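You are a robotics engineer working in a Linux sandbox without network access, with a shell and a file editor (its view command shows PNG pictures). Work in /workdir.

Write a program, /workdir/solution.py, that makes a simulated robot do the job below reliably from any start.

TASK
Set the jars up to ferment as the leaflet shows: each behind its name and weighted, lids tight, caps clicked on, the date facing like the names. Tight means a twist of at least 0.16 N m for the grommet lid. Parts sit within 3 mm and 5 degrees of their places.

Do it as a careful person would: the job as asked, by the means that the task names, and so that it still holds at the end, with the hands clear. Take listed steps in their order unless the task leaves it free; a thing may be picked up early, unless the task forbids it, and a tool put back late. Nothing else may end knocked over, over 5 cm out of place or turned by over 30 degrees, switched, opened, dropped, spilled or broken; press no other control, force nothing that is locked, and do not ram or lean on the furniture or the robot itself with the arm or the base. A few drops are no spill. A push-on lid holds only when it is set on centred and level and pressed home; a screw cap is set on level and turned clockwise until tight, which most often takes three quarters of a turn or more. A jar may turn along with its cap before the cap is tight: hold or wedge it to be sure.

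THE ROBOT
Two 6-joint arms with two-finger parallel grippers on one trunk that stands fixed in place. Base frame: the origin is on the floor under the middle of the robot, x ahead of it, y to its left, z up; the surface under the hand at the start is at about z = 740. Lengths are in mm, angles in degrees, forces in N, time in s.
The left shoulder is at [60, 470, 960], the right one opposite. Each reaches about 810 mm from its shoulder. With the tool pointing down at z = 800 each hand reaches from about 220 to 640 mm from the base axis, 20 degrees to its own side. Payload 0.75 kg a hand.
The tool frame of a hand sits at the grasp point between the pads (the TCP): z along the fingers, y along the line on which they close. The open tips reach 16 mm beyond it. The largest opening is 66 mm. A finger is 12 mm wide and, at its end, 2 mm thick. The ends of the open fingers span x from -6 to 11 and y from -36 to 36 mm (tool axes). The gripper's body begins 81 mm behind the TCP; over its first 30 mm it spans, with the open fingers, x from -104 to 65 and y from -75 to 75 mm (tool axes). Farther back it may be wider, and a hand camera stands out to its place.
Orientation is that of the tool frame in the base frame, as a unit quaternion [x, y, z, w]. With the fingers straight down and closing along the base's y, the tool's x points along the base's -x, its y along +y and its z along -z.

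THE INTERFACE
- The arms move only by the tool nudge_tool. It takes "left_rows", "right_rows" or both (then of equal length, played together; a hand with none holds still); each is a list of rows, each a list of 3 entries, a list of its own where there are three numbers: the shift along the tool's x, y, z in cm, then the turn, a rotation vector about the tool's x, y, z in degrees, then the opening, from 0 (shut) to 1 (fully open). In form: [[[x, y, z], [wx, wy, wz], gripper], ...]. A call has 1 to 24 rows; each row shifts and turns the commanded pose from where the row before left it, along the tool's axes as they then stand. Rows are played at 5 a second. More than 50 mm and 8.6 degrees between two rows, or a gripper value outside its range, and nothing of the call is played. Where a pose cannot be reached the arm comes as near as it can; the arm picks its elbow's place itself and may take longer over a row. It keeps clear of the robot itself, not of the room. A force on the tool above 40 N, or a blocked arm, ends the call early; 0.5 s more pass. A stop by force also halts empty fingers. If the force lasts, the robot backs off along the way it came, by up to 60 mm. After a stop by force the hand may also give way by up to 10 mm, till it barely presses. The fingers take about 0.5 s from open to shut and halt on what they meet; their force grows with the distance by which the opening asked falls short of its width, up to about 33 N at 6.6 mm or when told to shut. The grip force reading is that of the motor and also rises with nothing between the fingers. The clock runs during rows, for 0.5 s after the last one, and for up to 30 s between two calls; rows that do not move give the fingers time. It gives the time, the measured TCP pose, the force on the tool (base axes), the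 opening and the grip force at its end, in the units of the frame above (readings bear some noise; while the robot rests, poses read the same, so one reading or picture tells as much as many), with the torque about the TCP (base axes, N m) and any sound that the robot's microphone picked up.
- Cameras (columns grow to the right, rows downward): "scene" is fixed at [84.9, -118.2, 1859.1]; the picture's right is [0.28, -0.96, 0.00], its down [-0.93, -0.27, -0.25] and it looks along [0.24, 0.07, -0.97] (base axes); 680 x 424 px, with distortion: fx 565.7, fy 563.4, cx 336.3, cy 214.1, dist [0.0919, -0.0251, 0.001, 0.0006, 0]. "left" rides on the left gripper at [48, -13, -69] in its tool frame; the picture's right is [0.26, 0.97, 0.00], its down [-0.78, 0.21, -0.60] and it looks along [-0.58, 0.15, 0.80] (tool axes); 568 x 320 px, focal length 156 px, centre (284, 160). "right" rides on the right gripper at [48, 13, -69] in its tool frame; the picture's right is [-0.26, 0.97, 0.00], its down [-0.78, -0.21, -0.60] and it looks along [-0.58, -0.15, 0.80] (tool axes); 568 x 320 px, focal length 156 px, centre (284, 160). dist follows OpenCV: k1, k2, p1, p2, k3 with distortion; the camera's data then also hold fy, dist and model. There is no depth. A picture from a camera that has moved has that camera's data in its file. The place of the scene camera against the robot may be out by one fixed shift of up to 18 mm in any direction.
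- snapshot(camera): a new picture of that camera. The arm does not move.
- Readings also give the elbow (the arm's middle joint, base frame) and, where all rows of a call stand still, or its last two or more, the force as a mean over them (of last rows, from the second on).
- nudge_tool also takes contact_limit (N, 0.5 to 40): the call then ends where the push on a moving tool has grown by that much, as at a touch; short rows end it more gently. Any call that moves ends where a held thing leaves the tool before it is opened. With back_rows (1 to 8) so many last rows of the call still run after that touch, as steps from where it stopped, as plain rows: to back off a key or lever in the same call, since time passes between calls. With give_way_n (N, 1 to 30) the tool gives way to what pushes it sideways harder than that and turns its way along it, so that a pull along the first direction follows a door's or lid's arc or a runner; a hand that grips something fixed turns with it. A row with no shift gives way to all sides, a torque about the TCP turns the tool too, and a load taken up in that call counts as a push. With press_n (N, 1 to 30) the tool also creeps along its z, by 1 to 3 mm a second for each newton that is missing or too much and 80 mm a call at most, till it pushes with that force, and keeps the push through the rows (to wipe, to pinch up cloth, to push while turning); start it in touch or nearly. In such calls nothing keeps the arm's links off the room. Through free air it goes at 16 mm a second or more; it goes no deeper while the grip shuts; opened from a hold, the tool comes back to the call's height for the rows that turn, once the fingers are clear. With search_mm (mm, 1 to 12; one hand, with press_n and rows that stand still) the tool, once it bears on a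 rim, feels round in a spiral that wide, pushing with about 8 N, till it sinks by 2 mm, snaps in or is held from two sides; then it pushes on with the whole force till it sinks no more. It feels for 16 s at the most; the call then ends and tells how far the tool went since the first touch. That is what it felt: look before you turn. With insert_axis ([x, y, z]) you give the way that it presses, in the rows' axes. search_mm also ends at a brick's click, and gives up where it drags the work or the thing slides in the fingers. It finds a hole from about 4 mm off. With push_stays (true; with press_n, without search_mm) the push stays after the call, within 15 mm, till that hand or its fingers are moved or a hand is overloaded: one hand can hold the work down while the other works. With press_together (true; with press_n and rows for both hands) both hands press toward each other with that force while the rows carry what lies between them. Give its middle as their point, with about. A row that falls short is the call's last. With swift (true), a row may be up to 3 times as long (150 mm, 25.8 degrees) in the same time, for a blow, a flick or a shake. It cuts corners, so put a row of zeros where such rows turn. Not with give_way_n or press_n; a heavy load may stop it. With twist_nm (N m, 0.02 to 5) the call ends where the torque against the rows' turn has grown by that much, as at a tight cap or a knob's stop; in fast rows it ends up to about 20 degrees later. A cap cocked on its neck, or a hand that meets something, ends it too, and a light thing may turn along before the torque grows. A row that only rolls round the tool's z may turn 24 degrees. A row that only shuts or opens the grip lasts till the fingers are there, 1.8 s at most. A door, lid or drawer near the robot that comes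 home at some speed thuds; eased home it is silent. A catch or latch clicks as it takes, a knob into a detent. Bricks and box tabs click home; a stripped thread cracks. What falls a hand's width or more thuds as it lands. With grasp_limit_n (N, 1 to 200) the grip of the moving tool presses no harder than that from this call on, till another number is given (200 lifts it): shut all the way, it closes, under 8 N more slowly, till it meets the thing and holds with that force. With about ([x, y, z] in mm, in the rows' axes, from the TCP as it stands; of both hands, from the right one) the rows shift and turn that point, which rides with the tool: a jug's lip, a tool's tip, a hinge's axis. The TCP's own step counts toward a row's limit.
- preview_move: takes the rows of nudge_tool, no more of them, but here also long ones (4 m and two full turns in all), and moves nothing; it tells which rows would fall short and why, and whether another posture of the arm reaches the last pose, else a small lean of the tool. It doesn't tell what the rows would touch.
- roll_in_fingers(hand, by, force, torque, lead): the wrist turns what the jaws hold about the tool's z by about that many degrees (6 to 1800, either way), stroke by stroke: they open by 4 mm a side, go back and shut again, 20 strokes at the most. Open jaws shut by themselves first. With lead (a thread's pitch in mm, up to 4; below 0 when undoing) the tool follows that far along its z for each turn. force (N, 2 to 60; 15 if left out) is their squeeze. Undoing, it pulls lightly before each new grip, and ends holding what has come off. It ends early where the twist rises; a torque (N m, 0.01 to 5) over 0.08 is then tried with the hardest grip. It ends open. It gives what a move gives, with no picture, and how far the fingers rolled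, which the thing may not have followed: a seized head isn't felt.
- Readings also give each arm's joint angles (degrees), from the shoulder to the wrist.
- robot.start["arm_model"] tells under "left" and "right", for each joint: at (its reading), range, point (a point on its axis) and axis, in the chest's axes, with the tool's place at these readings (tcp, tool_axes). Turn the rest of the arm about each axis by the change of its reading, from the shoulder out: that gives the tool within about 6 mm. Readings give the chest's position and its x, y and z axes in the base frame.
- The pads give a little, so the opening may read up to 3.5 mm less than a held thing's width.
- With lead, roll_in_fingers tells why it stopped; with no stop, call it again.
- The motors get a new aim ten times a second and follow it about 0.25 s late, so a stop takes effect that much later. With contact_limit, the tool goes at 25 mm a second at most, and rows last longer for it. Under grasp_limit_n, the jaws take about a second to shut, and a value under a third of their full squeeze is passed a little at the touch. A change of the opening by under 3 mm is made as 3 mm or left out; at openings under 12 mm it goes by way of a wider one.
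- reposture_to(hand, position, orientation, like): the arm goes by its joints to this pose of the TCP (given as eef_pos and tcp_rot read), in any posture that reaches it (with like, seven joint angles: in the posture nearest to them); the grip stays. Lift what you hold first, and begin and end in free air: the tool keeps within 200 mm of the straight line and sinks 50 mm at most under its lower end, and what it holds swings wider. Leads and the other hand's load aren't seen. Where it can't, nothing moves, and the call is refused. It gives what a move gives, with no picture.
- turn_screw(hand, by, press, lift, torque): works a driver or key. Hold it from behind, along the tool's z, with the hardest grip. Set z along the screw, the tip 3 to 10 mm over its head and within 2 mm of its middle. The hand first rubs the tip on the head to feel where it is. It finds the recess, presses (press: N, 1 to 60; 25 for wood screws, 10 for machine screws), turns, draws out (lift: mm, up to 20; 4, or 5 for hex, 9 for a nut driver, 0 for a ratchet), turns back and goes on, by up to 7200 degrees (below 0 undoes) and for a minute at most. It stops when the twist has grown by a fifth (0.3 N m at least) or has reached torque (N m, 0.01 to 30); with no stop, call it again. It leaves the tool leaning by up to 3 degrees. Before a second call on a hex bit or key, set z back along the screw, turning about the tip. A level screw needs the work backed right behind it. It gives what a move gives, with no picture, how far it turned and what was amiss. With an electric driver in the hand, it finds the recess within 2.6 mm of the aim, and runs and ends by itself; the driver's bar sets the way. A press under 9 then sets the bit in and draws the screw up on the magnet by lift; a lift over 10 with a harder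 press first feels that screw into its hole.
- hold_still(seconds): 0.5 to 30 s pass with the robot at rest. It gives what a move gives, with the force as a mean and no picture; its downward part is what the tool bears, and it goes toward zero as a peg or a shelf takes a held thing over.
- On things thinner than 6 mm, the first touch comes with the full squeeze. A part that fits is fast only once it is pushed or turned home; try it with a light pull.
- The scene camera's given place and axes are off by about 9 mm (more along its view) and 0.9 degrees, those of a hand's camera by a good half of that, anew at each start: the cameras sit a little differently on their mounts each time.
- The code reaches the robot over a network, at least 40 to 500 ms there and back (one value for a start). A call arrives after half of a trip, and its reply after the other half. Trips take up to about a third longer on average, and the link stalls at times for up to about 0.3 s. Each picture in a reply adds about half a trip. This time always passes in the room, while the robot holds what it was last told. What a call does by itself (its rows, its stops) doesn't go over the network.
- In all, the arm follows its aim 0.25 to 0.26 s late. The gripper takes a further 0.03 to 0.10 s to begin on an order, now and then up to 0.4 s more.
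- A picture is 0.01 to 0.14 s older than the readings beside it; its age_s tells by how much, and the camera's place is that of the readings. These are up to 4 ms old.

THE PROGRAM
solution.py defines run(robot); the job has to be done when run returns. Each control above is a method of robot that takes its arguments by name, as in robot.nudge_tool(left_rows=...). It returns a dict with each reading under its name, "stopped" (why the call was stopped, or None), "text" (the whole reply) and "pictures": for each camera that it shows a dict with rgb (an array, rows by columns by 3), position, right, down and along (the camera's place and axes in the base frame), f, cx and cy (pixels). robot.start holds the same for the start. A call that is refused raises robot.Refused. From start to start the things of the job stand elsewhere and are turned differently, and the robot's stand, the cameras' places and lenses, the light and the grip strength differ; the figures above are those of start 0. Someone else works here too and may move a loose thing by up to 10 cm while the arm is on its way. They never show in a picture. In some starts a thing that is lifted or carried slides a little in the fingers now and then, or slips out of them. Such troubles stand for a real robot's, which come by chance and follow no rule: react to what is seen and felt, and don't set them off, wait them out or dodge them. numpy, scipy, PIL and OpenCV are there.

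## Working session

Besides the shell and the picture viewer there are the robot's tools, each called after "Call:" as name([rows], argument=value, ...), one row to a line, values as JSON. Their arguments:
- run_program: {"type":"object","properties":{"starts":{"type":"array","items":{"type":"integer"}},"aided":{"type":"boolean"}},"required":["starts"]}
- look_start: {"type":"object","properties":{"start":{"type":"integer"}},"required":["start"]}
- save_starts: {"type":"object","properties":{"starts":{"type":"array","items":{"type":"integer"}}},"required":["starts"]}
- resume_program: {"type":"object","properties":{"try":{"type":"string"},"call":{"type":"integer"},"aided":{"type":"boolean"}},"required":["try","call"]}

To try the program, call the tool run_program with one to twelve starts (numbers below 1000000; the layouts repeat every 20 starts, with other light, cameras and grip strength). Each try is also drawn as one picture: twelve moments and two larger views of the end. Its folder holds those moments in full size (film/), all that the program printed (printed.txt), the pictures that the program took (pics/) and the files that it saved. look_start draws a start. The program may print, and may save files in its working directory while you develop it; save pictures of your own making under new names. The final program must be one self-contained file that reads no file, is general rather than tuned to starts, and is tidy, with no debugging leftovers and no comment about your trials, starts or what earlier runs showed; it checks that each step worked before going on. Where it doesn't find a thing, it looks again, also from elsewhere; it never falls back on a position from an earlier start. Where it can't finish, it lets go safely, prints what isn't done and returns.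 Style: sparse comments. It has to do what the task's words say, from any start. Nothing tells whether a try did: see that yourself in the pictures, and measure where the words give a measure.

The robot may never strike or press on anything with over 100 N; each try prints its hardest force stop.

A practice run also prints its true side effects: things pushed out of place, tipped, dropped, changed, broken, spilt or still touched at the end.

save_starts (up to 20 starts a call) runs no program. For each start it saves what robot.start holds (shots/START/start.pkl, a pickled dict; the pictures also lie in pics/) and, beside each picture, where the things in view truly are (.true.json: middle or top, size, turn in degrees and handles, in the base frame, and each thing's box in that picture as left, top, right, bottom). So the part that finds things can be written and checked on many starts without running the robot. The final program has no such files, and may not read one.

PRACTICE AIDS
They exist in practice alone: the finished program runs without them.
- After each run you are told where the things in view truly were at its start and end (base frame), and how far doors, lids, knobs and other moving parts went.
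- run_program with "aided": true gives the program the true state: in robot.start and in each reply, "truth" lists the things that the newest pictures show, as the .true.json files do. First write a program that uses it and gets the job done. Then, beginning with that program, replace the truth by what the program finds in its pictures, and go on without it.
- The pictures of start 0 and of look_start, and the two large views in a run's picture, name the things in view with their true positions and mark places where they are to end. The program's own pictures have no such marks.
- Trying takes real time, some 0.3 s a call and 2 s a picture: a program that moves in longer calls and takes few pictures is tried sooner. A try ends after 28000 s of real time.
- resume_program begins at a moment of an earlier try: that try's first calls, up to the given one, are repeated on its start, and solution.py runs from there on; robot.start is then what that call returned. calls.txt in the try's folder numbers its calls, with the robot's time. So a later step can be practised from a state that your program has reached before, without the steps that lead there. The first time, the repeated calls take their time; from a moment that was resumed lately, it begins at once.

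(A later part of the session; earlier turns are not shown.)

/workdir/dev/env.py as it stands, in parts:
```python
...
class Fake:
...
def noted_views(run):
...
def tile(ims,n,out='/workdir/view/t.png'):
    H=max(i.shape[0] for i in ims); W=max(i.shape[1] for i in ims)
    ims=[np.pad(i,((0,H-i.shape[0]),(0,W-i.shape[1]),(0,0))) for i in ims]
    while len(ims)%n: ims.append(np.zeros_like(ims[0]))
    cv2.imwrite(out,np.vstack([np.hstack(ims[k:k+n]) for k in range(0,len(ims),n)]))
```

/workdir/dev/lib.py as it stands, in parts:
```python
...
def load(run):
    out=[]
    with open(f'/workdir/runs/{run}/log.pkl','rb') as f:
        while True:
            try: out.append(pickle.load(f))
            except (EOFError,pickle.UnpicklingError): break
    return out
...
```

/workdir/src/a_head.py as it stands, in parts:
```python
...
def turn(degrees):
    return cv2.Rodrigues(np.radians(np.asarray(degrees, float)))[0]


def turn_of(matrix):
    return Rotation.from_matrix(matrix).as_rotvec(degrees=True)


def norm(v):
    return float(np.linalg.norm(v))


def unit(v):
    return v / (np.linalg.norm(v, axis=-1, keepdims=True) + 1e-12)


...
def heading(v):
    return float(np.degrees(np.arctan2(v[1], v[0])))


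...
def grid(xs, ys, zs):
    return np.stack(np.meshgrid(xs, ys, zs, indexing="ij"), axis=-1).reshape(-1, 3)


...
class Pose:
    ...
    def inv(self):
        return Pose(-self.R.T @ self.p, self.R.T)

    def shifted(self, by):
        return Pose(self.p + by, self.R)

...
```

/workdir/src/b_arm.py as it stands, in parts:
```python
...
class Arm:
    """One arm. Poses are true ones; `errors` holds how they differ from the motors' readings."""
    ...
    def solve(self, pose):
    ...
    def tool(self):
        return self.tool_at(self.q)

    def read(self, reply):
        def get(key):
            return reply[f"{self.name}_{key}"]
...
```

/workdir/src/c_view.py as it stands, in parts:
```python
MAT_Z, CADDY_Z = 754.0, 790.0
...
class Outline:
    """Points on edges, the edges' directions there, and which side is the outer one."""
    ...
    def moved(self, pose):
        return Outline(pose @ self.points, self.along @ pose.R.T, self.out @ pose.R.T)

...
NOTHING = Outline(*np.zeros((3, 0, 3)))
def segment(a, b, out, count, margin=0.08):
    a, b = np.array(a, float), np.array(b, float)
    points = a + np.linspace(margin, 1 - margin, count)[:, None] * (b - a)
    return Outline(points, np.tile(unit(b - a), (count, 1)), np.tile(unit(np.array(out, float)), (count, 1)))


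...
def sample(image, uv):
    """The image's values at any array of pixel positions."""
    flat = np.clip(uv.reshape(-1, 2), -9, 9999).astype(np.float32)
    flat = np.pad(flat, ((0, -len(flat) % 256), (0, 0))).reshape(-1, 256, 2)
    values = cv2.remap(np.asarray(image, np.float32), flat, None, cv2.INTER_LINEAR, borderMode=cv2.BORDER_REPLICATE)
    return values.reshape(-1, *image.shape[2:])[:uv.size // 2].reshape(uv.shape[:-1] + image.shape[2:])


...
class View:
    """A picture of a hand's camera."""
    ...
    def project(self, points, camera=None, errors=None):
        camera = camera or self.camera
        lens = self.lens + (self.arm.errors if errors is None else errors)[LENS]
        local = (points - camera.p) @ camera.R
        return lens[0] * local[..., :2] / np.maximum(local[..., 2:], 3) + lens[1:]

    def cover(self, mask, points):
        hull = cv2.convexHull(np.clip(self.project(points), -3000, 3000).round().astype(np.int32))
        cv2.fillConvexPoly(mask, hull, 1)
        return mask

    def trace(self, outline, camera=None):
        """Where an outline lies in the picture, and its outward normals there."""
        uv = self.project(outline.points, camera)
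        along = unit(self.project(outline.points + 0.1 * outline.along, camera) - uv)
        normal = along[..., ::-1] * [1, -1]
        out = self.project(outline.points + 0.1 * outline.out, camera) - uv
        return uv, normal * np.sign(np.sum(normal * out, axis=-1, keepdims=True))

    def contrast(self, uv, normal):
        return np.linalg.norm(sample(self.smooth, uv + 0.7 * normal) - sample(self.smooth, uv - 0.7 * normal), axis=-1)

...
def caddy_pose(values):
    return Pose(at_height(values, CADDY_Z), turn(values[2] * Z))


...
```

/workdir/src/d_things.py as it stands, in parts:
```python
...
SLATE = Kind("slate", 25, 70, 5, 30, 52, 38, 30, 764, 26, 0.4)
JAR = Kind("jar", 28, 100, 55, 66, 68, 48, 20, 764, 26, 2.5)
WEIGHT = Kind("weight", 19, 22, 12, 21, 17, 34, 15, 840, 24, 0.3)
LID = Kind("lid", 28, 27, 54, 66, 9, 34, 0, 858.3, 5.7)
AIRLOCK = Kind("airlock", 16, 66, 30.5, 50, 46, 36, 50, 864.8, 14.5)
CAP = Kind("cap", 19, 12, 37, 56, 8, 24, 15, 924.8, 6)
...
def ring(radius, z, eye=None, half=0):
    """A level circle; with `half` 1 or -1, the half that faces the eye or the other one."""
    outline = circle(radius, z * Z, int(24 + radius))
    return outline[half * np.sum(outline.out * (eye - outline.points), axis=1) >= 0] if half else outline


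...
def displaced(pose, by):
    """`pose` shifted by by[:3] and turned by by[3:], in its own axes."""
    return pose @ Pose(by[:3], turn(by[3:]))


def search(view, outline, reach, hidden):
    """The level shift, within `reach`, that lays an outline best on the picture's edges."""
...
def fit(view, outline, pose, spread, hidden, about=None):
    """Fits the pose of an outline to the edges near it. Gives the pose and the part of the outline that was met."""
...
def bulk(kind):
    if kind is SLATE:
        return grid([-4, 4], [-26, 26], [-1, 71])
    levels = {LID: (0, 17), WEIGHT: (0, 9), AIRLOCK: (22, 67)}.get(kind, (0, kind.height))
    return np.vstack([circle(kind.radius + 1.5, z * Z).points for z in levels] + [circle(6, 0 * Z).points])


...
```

View /workdir/view/t.png

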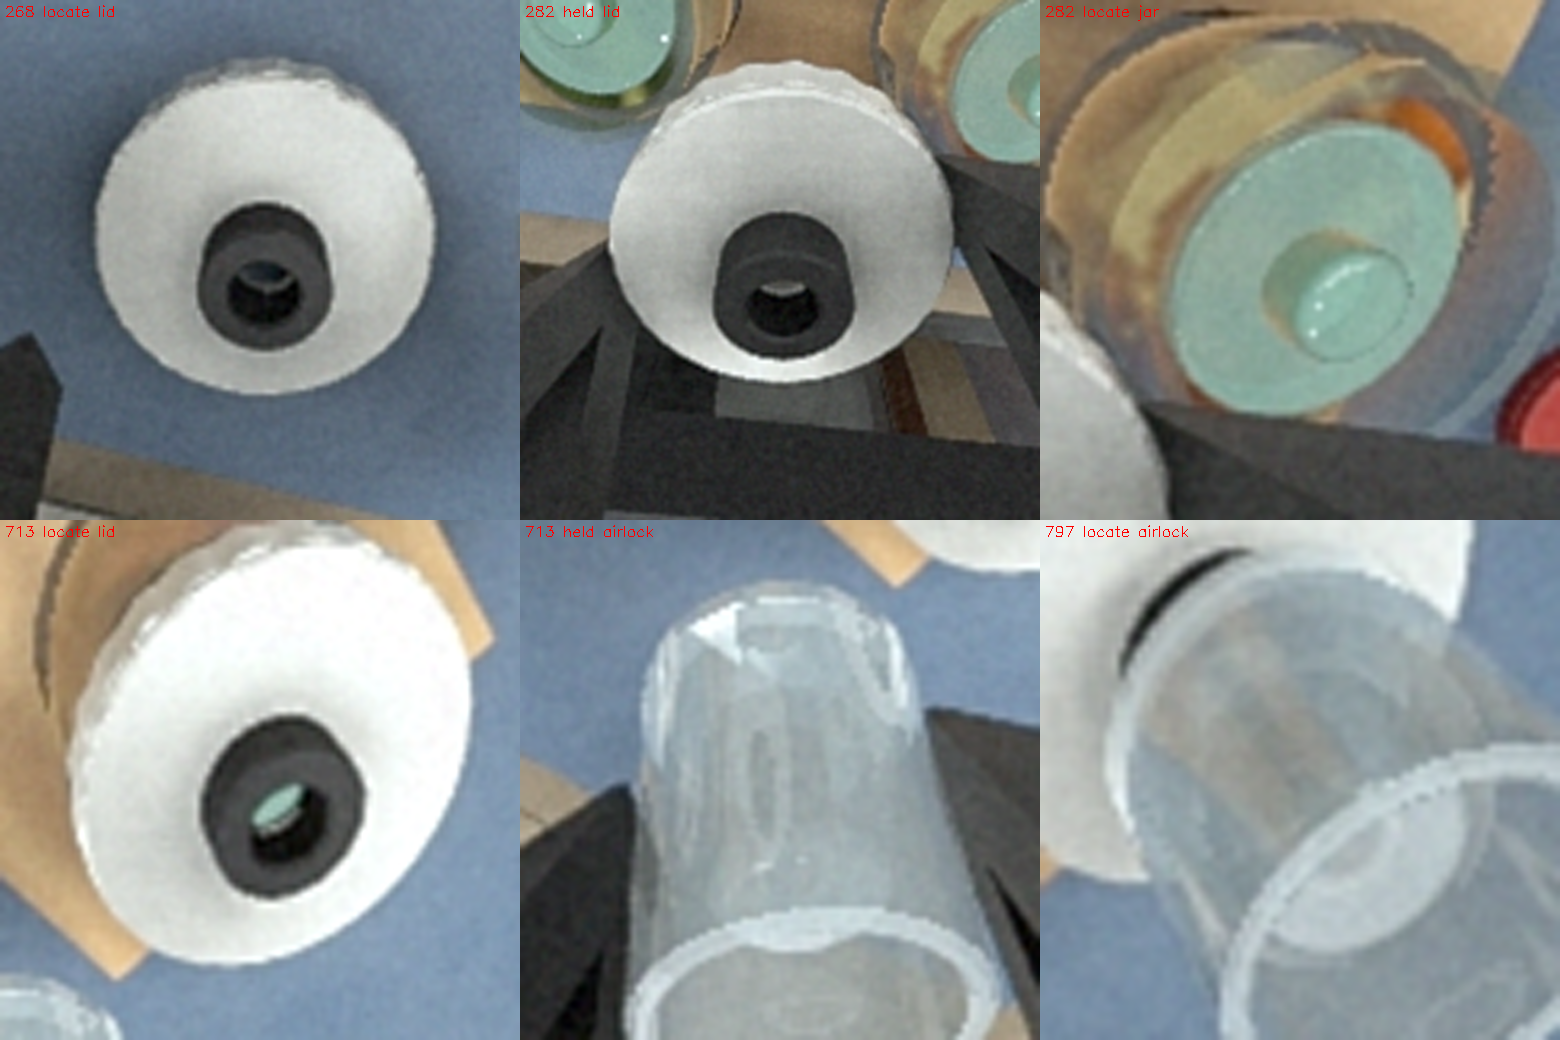

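```bash
cd /workdir && cat > dev/rings.py <<'EOF'
exec(open('/workdir/dev/env.py').read())
import scipy.sparse as sp
K={k.name:k for k in (SLATE,JAR,WEIGHT,LID,AIRLOCK,CAP)}
def frame_of(run):
    L=load(run); S=[r for n,t,r in L if n=='note' and t=='state'][0]
    return Pose(*S['board'])@Pose(np.array([*S['true_caddy'],CADDY_Z])).inv()
def cases(runs,kind):
    out=[]
    for run in runs:
        start,V=noted_views(run); G=frame_of(run)
        for v in V:
            n=v.note
            if n['kind']!=kind.name: continue
            T=[t for t in v.truth or [] if t['name'].endswith(kind.name)]
            if not T: continue
            c=n['c']+kind.height/2*Z
            t=min(T,key=lambda t:norm(G@t['centre']-c))
            if norm(G@t['centre']-c)>8 or t['tilt']>2: continue
            v.true=Pose(G@t['centre']-kind.height/2*Z,turn(heading(n['c']-v.camera.p)*Z) if kind is not SLATE else n['R']); v.held=n['name']=='held'; v.run=run
            v.mask=v.hidden.copy()
            if n['load'] and not v.held: v.cover(v.mask,v.tool@Pose(*n['load'][1:])@bulk(K[n['load'][0]]))
            out.append(v)
    return out
def parts_outline(parts,eye):
    """parts: (type,r,z[,z2])"""
    O=[]
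    for p in parts:
        if p[0]=='ring': O.append(ring(p[1],p[2]))
        elif p[0]=='far': O.append(ring(p[1],p[2],eye,-1))
        elif p[0]=='near': O.append(ring(p[1],p[2],eye,1))
        elif p[0]=='side':
            o=NOTHING; away=max(norm(eye[:2]),1.25*p[1])
            for side in (1,-1):
                out=turn((heading(eye)+side*np.degrees(np.arccos(p[1]/away)))*Z)[:,0]
                o+=segment(p[1]*out+p[2]*Z,p[1]*out+p[3]*Z,out,int((p[3]-p[2])/3))
            O.append(o)
    return O
def adjust(V,parts,free,rounds=3,sxy=.8):
    O=[parts_outline(parts,v.true.inv()@v.camera.p) for v in V]
    ids=[np.concatenate([np.full(len(o.points),k) for k,o in enumerate(os_)]) for os_ in O]
    O=[sum(o,NOTHING) for o in O]
    th=np.zeros((len(parts),2)); by=np.zeros((len(V),6))
    def pts(i,th): return O[i].points+O[i].out*th[ids[i],:1]+Z*th[ids[i],1:]
    for i,v in enumerate(V):
        p=v.true.shifted(search(v,O[i].moved(v.true),2.5,v.mask)); p,_=fit(v,O[i],p,[2,2,.5,.3,.3,0],v.mask); d=v.true.inv()@p; by[i]=np.r_[d.p,turn_of(d.R)]
    for rd in range(rounds):
        obs=[]
        for i,v in enumerate(V):
            o=Outline(pts(i,th),O[i].along,O[i].out).moved(displaced(v.true,by[i])); uv,normal=v.trace(o); steps=np.arange(-2,2.01,.25)
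            probes=uv[:,None]+steps[None,:,None]*normal[:,None]; s=v.contrast(probes,normal[:,None])
            peaks=(s[:,1:-1]>=s[:,:-2])&(s[:,1:-1]>s[:,2:]); best=np.argmax(peaks*s[:,1:-1]*np.exp(-.5*(steps[1:-1]/1.0)**2),axis=1)
            b,pk,a=(s[np.arange(len(uv)),best+k] for k in range(3)); off=steps[best+1]+.125*(b-a)/np.minimum(b-2*pk+a,-1e-9)
            fr=sample(v.mask,probes).max(axis=1)==0; good=fr&peaks.any(axis=1)&(pk>2.5*v.grain)
            obs.append((uv+off[:,None]*normal,normal,good,pk/(pk+4*v.grain),fr))
        def res(i,b,th): f,nm,g,w,_=obs[i]; return np.sum((V[i].project(displaced(V[i].true,b)@pts(i,th))-f)*nm,axis=1)
        for it in range(4):
            n=th.size; A=np.diag(1/np.where(np.ravel(free),2.,1e-4)**2); g=-A@th.ravel(); back=[]
            for i,v in enumerate(V):
                r=res(i,by[i],th); w=obs[i][2]*(obs[i][3]/.5)**2/(1+(r/.35)**2)
                Jb=np.array([(res(i,by[i]+1e-3*e,th)-r)/1e-3 for e in np.eye(6)]).T
                Jt=np.array([(res(i,by[i],th+1e-3*e.reshape(th.shape))-r)/1e-3 for e in np.eye(n)]).T
                P=1/np.array([sxy,sxy,.6,1,1,1e-3] if v.held else [sxy,sxy,.35,.3,.3,1e-3])**2
                H=Jb.T@(w[:,None]*Jb)+np.diag(P); C=Jb.T@(w[:,None]*Jt); gb=-Jb.T@(w*r)-P*by[i]; Hi=np.linalg.inv(H)
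                A+=Jt.T@(w[:,None]*Jt)-C.T@Hi@C; g+=-Jt.T@(w*r)-C.T@Hi@gb; back.append((Hi,gb,C))
            d=np.linalg.solve(A,g); th=th+d.reshape(th.shape)
            for i,(Hi,gb,C) in enumerate(back): by[i]+=Hi@(gb-C@d)
    sd=np.sqrt(np.diag(np.linalg.inv(A))).reshape(th.shape)
    R=[res(i,by[i],th) for i in range(len(V))]
    for k,p in enumerate(parts):
        r=np.concatenate([R[i][(ids[i]==k)&obs[i][2]] for i in range(len(V))]); nf=sum(((ids[i]==k)&obs[i][4]).sum() for i in range(len(V)))
        w=np.concatenate([obs[i][3][(ids[i]==k)&obs[i][2]] for i in range(len(V))])
        print(f'  {p[0]:5s} r {p[1]+th[k,0]:.2f}±{sd[k,0]:.2f} z {p[2]+th[k,1]:.2f}±{sd[k,1]:.2f} free {nf} met {np.sum(abs(r)<.6)/max(nf,1):.2f} mad {np.median(abs(r)):.2f} trust {w.mean():.2f}')
    H=np.array([v.held for v in V])
    for name,m in (('held',H),('stand',~H)):
        if m.any(): print('  ',name,m.sum(),'mean',by[m].mean(0)[:5],'sd',by[m].std(0)[:5])
    return by,th
EOF
cat > dev/r1.py <<'EOF'
exec(open('/workdir/dev/rings.py').read())
runs=['020_start4','020_start9','020_start1']
for kind,parts in ((LID,[('far',27.5,16.5),('near',27.5,16.5),('far',10,27.5),('near',10,16.5),('side',10,17,27),('ring',5.5,27.5),('near',28,0)]),
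   (AIRLOCK,[('ring',16,66),('ring',13.7,66),('near',16,23),('side',16,25,64)]),
   (CAP,[('far',19,11),('near',19,11),('near',19,.5),('side',19,1,11)]),
   (WEIGHT,[('far',19,8),('near',19,8),('ring',6,22),('near',6,8)]),
   (JAR,[('ring',25,76),('ring',21,100),('ring',24,100),('side',28,30,80)])):
    V=cases(runs,kind); print(kind.name,len(V))
    adjust(V,parts,[[1,p[0]!='side'] for p in parts])
EOF
time python dev/r1.py
```

```text
lid 40
  far   r 27.93±0.06 z 14.98±0.19 free 1156 met 0.95 mad 0.14 trust 0.88
  near  r 28.37±0.07 z 18.07±0.26 free 628 met 0.47 mad 0.60 trust 0.78
  far   r 10.34±0.03 z 26.56±0.17 free 760 met 0.99 mad 0.10 trust 0.92
  near  r 10.28±0.04 z 15.79±0.21 free 600 met 1.00 mad 0.11 trust 0.89
  side  r 10.40±0.03 z 17.00±0.00 free 240 met 1.00 mad 0.13 trust 0.89
  ring  r 5.30±0.02 z 26.57±0.17 free 1160 met 0.86 mad 0.21 trust 0.72
  near  r 28.07±0.07 z 0.59±0.29 free 678 met 0.77 mad 0.33 trust 0.81
   held 17 mean [-0.33 -0.16  0.13  0.17 -0.11] sd [0.31 0.4  0.44 0.29 0.39]
   stand 23 mean [-0.02 -0.13 -0.04  0.02 -0.02] sd [0.53 0.39 0.35 0.09 0.15]
airlock 15
  ring  r 15.77±0.06 z 66.52±0.29 free 503 met 0.92 mad 0.16 trust 0.82
  ring  r 13.35±0.05 z 66.36±0.29 free 501 met 0.84 mad 0.25 trust 0.75
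  near  r 15.78±0.10 z 22.67±0.51 free 246 met 0.82 mad 0.18 trust 0.77
  side  r 15.73±0.06 z 25.00±0.00 free 318 met 0.73 mad 0.32 trust 0.74
   held 3 mean [ 0.86 -0.58 -0.46 -0.2  -1.1 ] sd [0.21 0.26 0.26 0.12 0.43]
   stand 12 mean [-0.   -0.52  0.04  0.23  0.  ] sd [0.48 0.7  0.37 0.12 0.13]
cap 12
  far   r 18.60±0.11 z 12.15±0.35 free 254 met 0.94 mad 0.15 trust 0.78
  near  r 17.95±0.14 z 12.63±0.46 free 168 met 0.82 mad 0.25 trust 0.71
  near  r 18.49±0.11 z 1.66±0.45 free 187 met 0.94 mad 0.15 trust 0.78
  side  r 18.49±0.11 z 1.00±0.00 free 46 met 0.85 mad 0.29 trust 0.76
   held 6 mean [ 0.67 -0.78 -0.29 -0.28  0.42] sd [0.28 0.32 0.25 0.33 0.77]
   stand 6 mean [-0.18 -0.64  0.12  0.01 -0.03] sd [1.01 0.3  0.16 0.02 0.11]
weight 12
  far   r 18.79±0.10 z 9.38±0.38 free 201 met 0.89 mad 0.14 trust 0.84
  near  r 18.71±0.10 z 8.82±0.41 free 209 met 0.86 mad 0.17 trust 0.82
  ring  r 5.96±0.06 z 22.37±0.32 free 291 met 0.52 mad 0.43 trust 0.72
  near  r 6.79±0.10 z 9.31±0.40 free 143 met 0.91 mad 0.15 trust 0.81
   held 4 mean [-0.08 -0.23 -0.11  0.19 -0.19] sd [0.19 0.44 0.31 0.22 0.16]
   stand 8 mean [ 0.2  -0.01  0.03  0.01  0.  ] sd [0.6  0.22 0.18 0.03 0.05]
jar 42
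  ring  r 25.26±0.05 z 76.22±0.22 free 1830 met 0.68 mad 0.23 trust 0.71
  ring  r 21.47±0.05 z 100.37±0.18 free 1605 met 0.77 mad 0.21 trust 0.68
  ring  r 24.57±0.05 z 100.35±0.18 free 1633 met 0.71 mad 0.21 trust 0.66
  side  r 28.01±0.05 z 30.00±0.00 free 1108 met 0.66 mad 0.35 trust 0.71
   held 8 mean [ 0.04  0.28  0.47  0.38 -0.25] sd [0.89 0.26 0.42 0.25 0.27]
   stand 34 mean [-0.14  0.02 -0.04 -0.03 -0.02] sd [0.44 0.39 0.23 0.14 0.11]
real	0m7.487s
user	0m6.268s
sys	0m1.410s
```

```bash
cd /workdir && cat >> dev/env.py <<'EOF'
def survey_of(run):
    L=load(run); start=L[0][2]; S=[r for n,t,r in L if n=='note' and t=='survey'][0]
    arms={n:Arm(Fake(start),n) for n in ('left','right')}
    for n in arms: arms[n].errors=S['errors'][n]
    V=[View(arms[name],dict(rgb=rgb,f=lens[0],cx=lens[1]+.5,cy=lens[2]+.5),q,op) for name,q,op,rgb,lens in S['views']]
    return V,caddy_pose(S['caddy']),S['things']
EOF
cat > dev/w5.py <<'EOF'
exec(open('/workdir/dev/env.py').read())
ims=[]
for run in sys.argv[1:]:
    V,caddy,T=survey_of(run)
    for z in (764,830):
        P=caddy@grid(np.arange(240,-141,-2),np.arange(450,-451,-2),[z-CADDY_Z]); sh=(191,451)
        S=[];W=[]
        for v in V:
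            uv=v.project(P); d=P-v.camera.p; steep=-unit(d)[:,2]
            ok=(sample(v.hidden,uv)==0)&(steep>.62)&((d@v.camera.R[:,2])>10)
            s=sample(v.rgb,uv); s[~ok]=np.nan; S.append(s)
        im=np.nan_to_num(np.nanmedian(S,axis=0)).reshape(*sh,3)[...,::-1].astype(np.uint8)
        ims.append(cv2.resize(im,None,fx=1.7,fy=1.7))
tile(ims,2)
EOF
python dev/w5.py 020_start1 020_start4 020_start9 2>/dev/null
```

```text
(no output)
```

View /workdir/view/t.png

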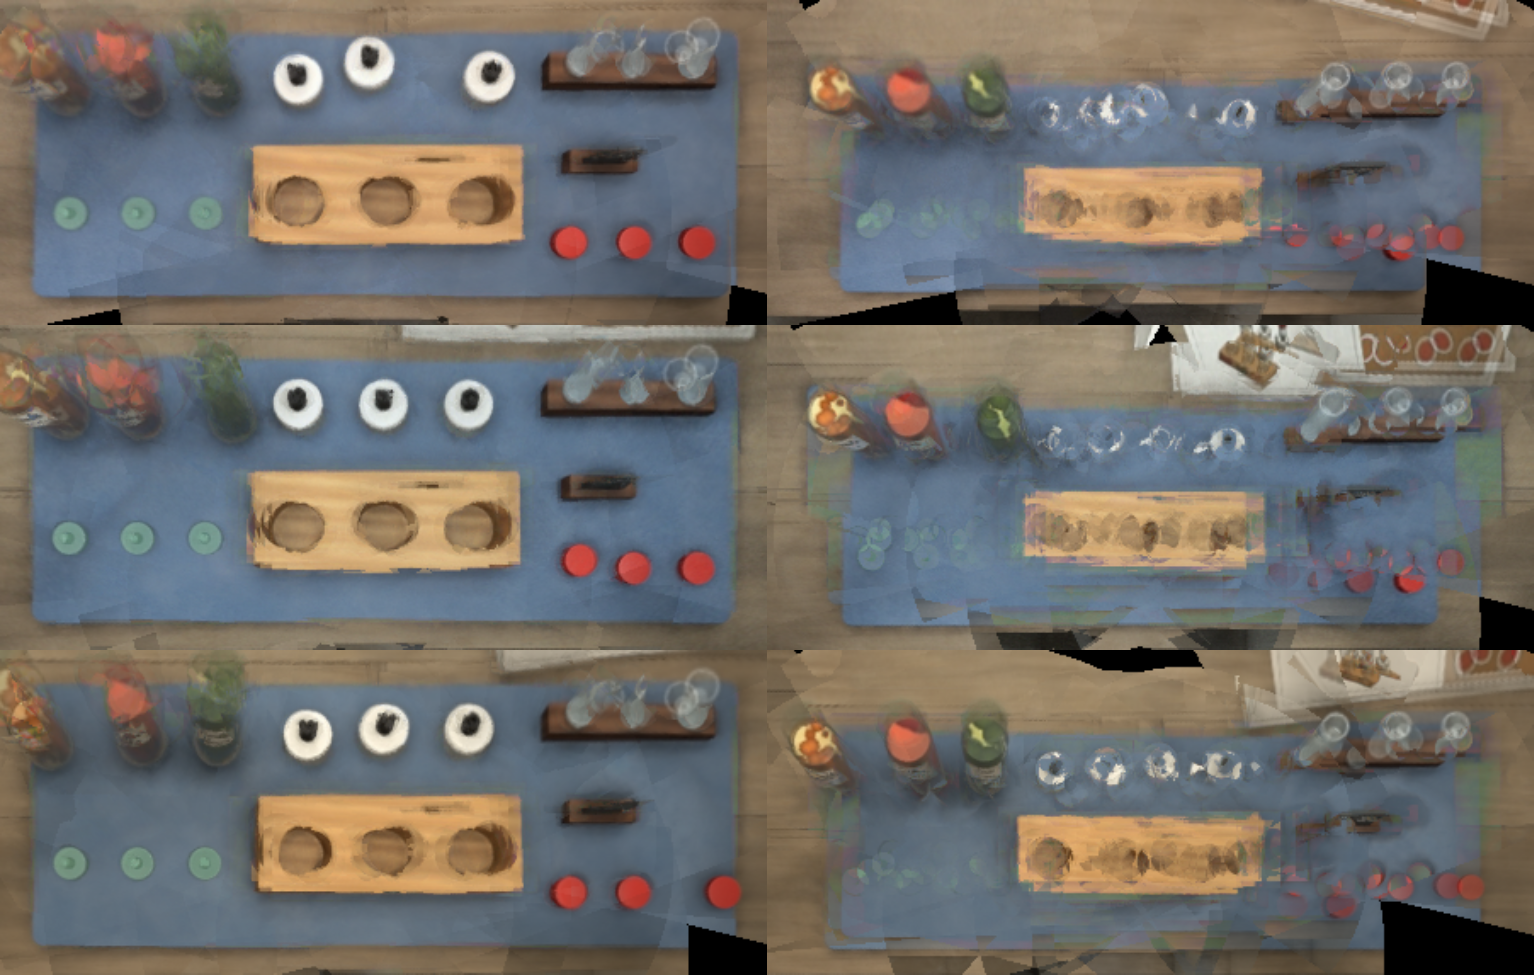

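```bash
cd /workdir && ls view | head -50; ls start0 start0/pics; ls runs/020_start4/film
```

```text
c1.png
c2.png
crop.png
m_left0.png
m_left1.png
m_right0.png
m_right1.png
m_scene0.png
m_scene1.png
m_scene2.png
m_scene3.png
t.png
t1.png
start0:
pics

start0/pics:
000_left.json
000_left.png
000_right.json
000_right.png
000_scene.json
000_scene.png
00_0s.png
01_52s.png
02_110s.png
03_178s.png
04_274s.png
05_424s.png
06_652s.png
07_806s.png
08_992s.png
09_1222s.png
10_1504s.png
11_1769s.png
```

```bash
cd /workdir && cat > dev/w6.py <<'EOF'
exec(open('/workdir/dev/env.py').read())
V,caddy,T=survey_of('020_start4')
start,W=noted_views('020_start4')
best=[]
for v in V+W:
    P=grid([650,720,790],np.linspace(-560,-220,6),[850]); P[:,2]=np.repeat([780,880,980],6)
    uv=v.project(P); ok=(sample(v.hidden,uv)==0)&((P-v.camera.p)@v.camera.R[:,2]>10)
    best.append(ok.mean()*np.ptp(np.clip(uv[:,0],0,568))*np.ptp(np.clip(uv[:,1],0,320)))
A=V+W; o=np.argsort(best)[::-1][:4]
tile([cv2.resize(A[k].rgb[...,::-1].astype(np.uint8),None,fx=1.4,fy=1.4,interpolation=cv2.INTER_CUBIC) for k in o],2)
EOF
python dev/w6.py
```

```text
(no output)
```

View /workdir/view/t.png

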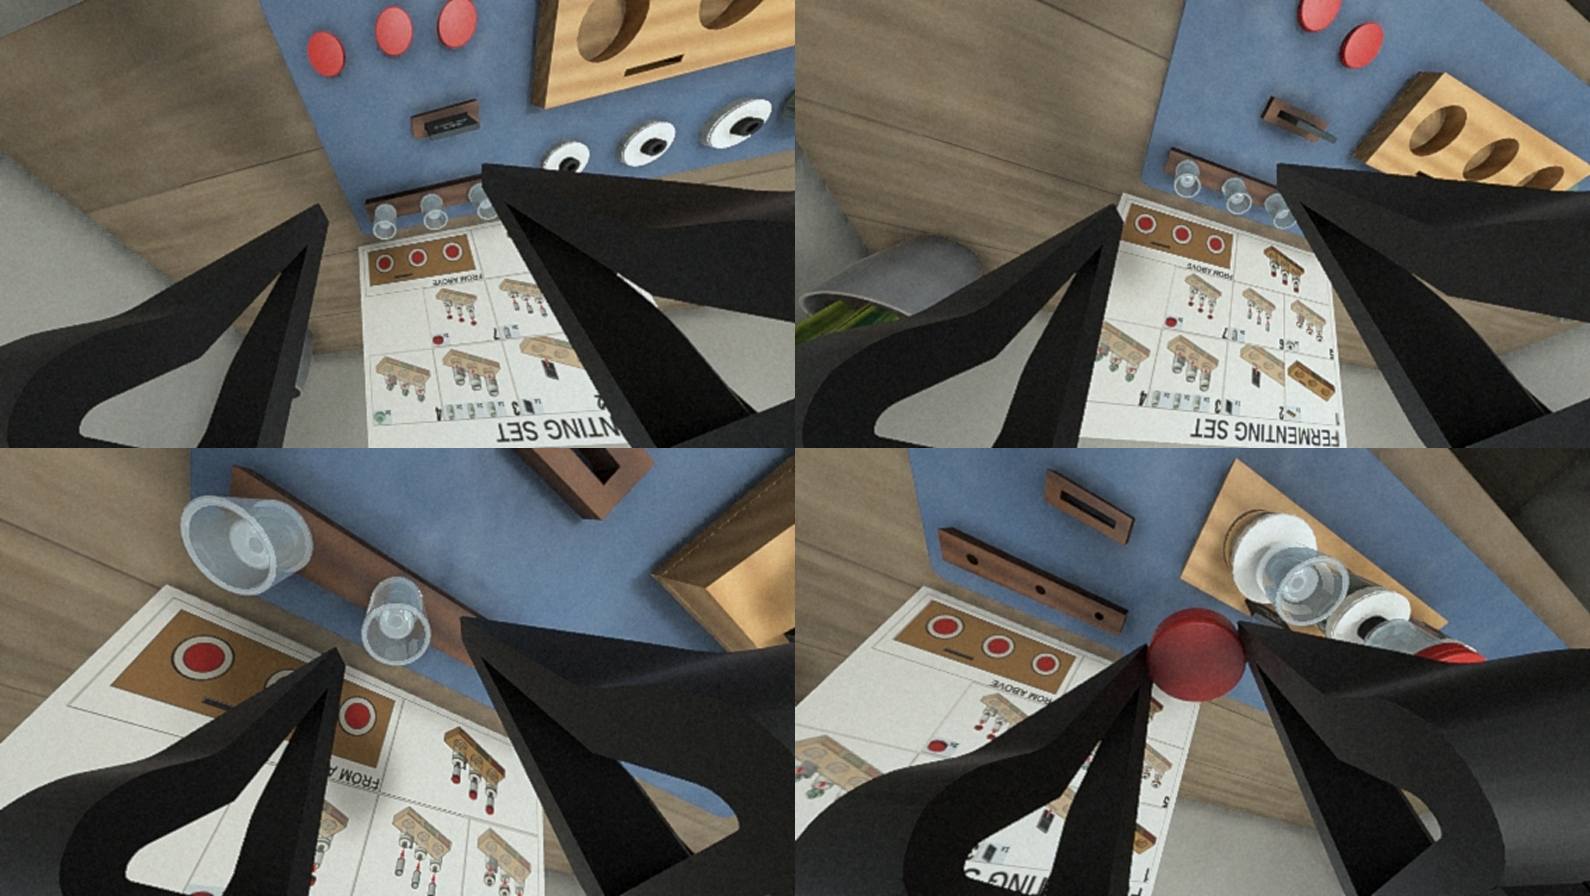

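View /workdir/runs/020_start4/film.png

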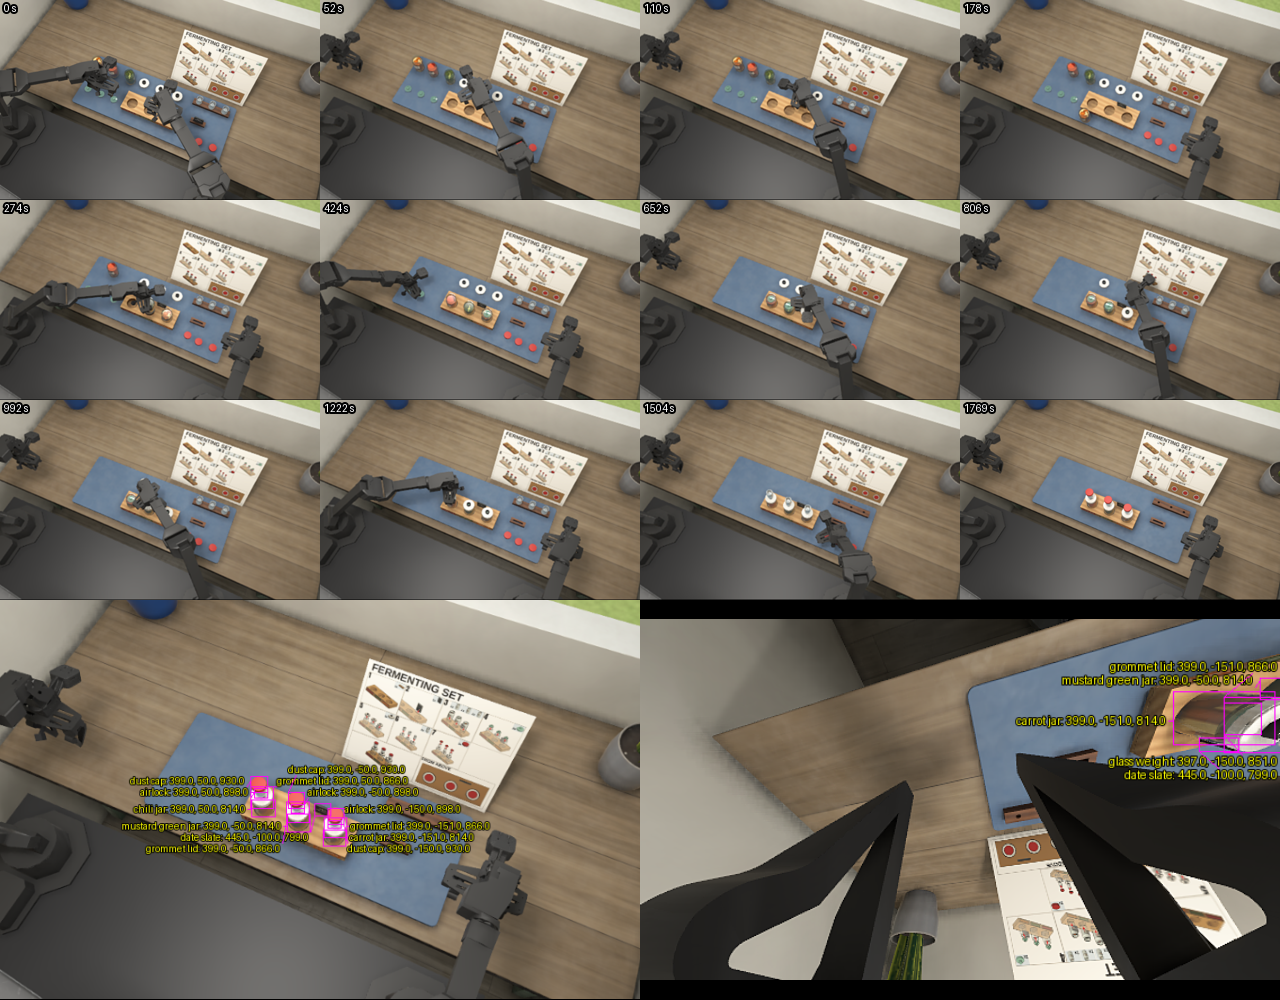

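```bash
cd /workdir && cat > dev/w7.py <<'EOF'
exec(open('/workdir/dev/env.py').read())
ims=[]
for run in sys.argv[1:]:
    V,caddy,T=survey_of(run)
    try: V+=noted_views(run)[1]
    except Exception as e: print(e)
    ys=np.arange(150,-150,-.25); zs=np.arange(2,-38,-.25)
    P=caddy@np.stack(np.broadcast_arrays(-44.,ys[None],zs[:,None]),-1)
    best=np.zeros(P.shape[:2]); im=np.zeros(P.shape)
    for v in V:
        d=v.camera.p-P; uv=v.project(P); q=(-d@caddy.R[:,0])/np.sum(d*d,-1)/np.linalg.norm(d,axis=-1)*(sample(v.hidden,uv)==0)*((-d@v.camera.R[:,2])>10)
        m=q>best; best[m]=q[m]; im[m]=sample(v.rgb,uv)[m]
    ims.append(np.clip(im[...,::-1]*1.6,0,255).astype(np.uint8))
tile(ims,1)
EOF
python dev/w7.py 020_start1 020_start4 020_start9; python - <<'EOF'
import json,glob
for s in range(20):
    T=[]
    for f in glob.glob(f'/workdir/shots/{s}/**/*.true.json',recursive=True):
        d=json.load(open(f)); T+=d if isinstance(d,list) else d.get('things',d.get('truth',[]))
    J={t['name']:t['centre'][1] for t in T if 'jar' in t['name']}
    print(s,[k.split()[-2] for k in sorted(J,key=J.get)],{t['yaw'] for t in T if 'slate' in t['name']},end='; ')
EOF
```

```text
0 ['green', 'chili', 'carrot'] {-90.0}; 1 ['green', 'chili', 'carrot'] {-90.0}; 2 ['green', 'chili', 'carrot'] {-90.0}; 3 ['green', 'chili', 'carrot'] {-90.0}; 4 ['green', 'chili', 'carrot'] {-90.0}; 5 ['green', 'chili', 'carrot'] {-90.0}; 6 ['green', 'chili', 'carrot'] {-90.0}; 7 ['green', 'chili', 'carrot'] {-90.0}; 8 ['green', 'chili', 'carrot'] {-90.0}; 9 ['green', 'chili', 'carrot'] {-90.0}; 10 ['green', 'chili', 'carrot'] {-90.0}; 11 ['green', 'chili', 'carrot'] {-90.0}; 12 ['green', 'chili', 'carrot'] {-90.0}; 13 ['green', 'chili', 'carrot'] {-90.0}; 14 ['green', 'chili', 'carrot'] {-90.0}; 15 ['green',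 'chili', 'carrot'] {-90.0}; 16 ['green', 'chili', 'carrot'] {-90.0}; 17 ['green', 'chili', 'carrot'] {-90.0}; 18 ['green', 'chili', 'carrot'] {-90.0}; 19 ['green', 'chili', 'carrot'] {-90.0}; 
```

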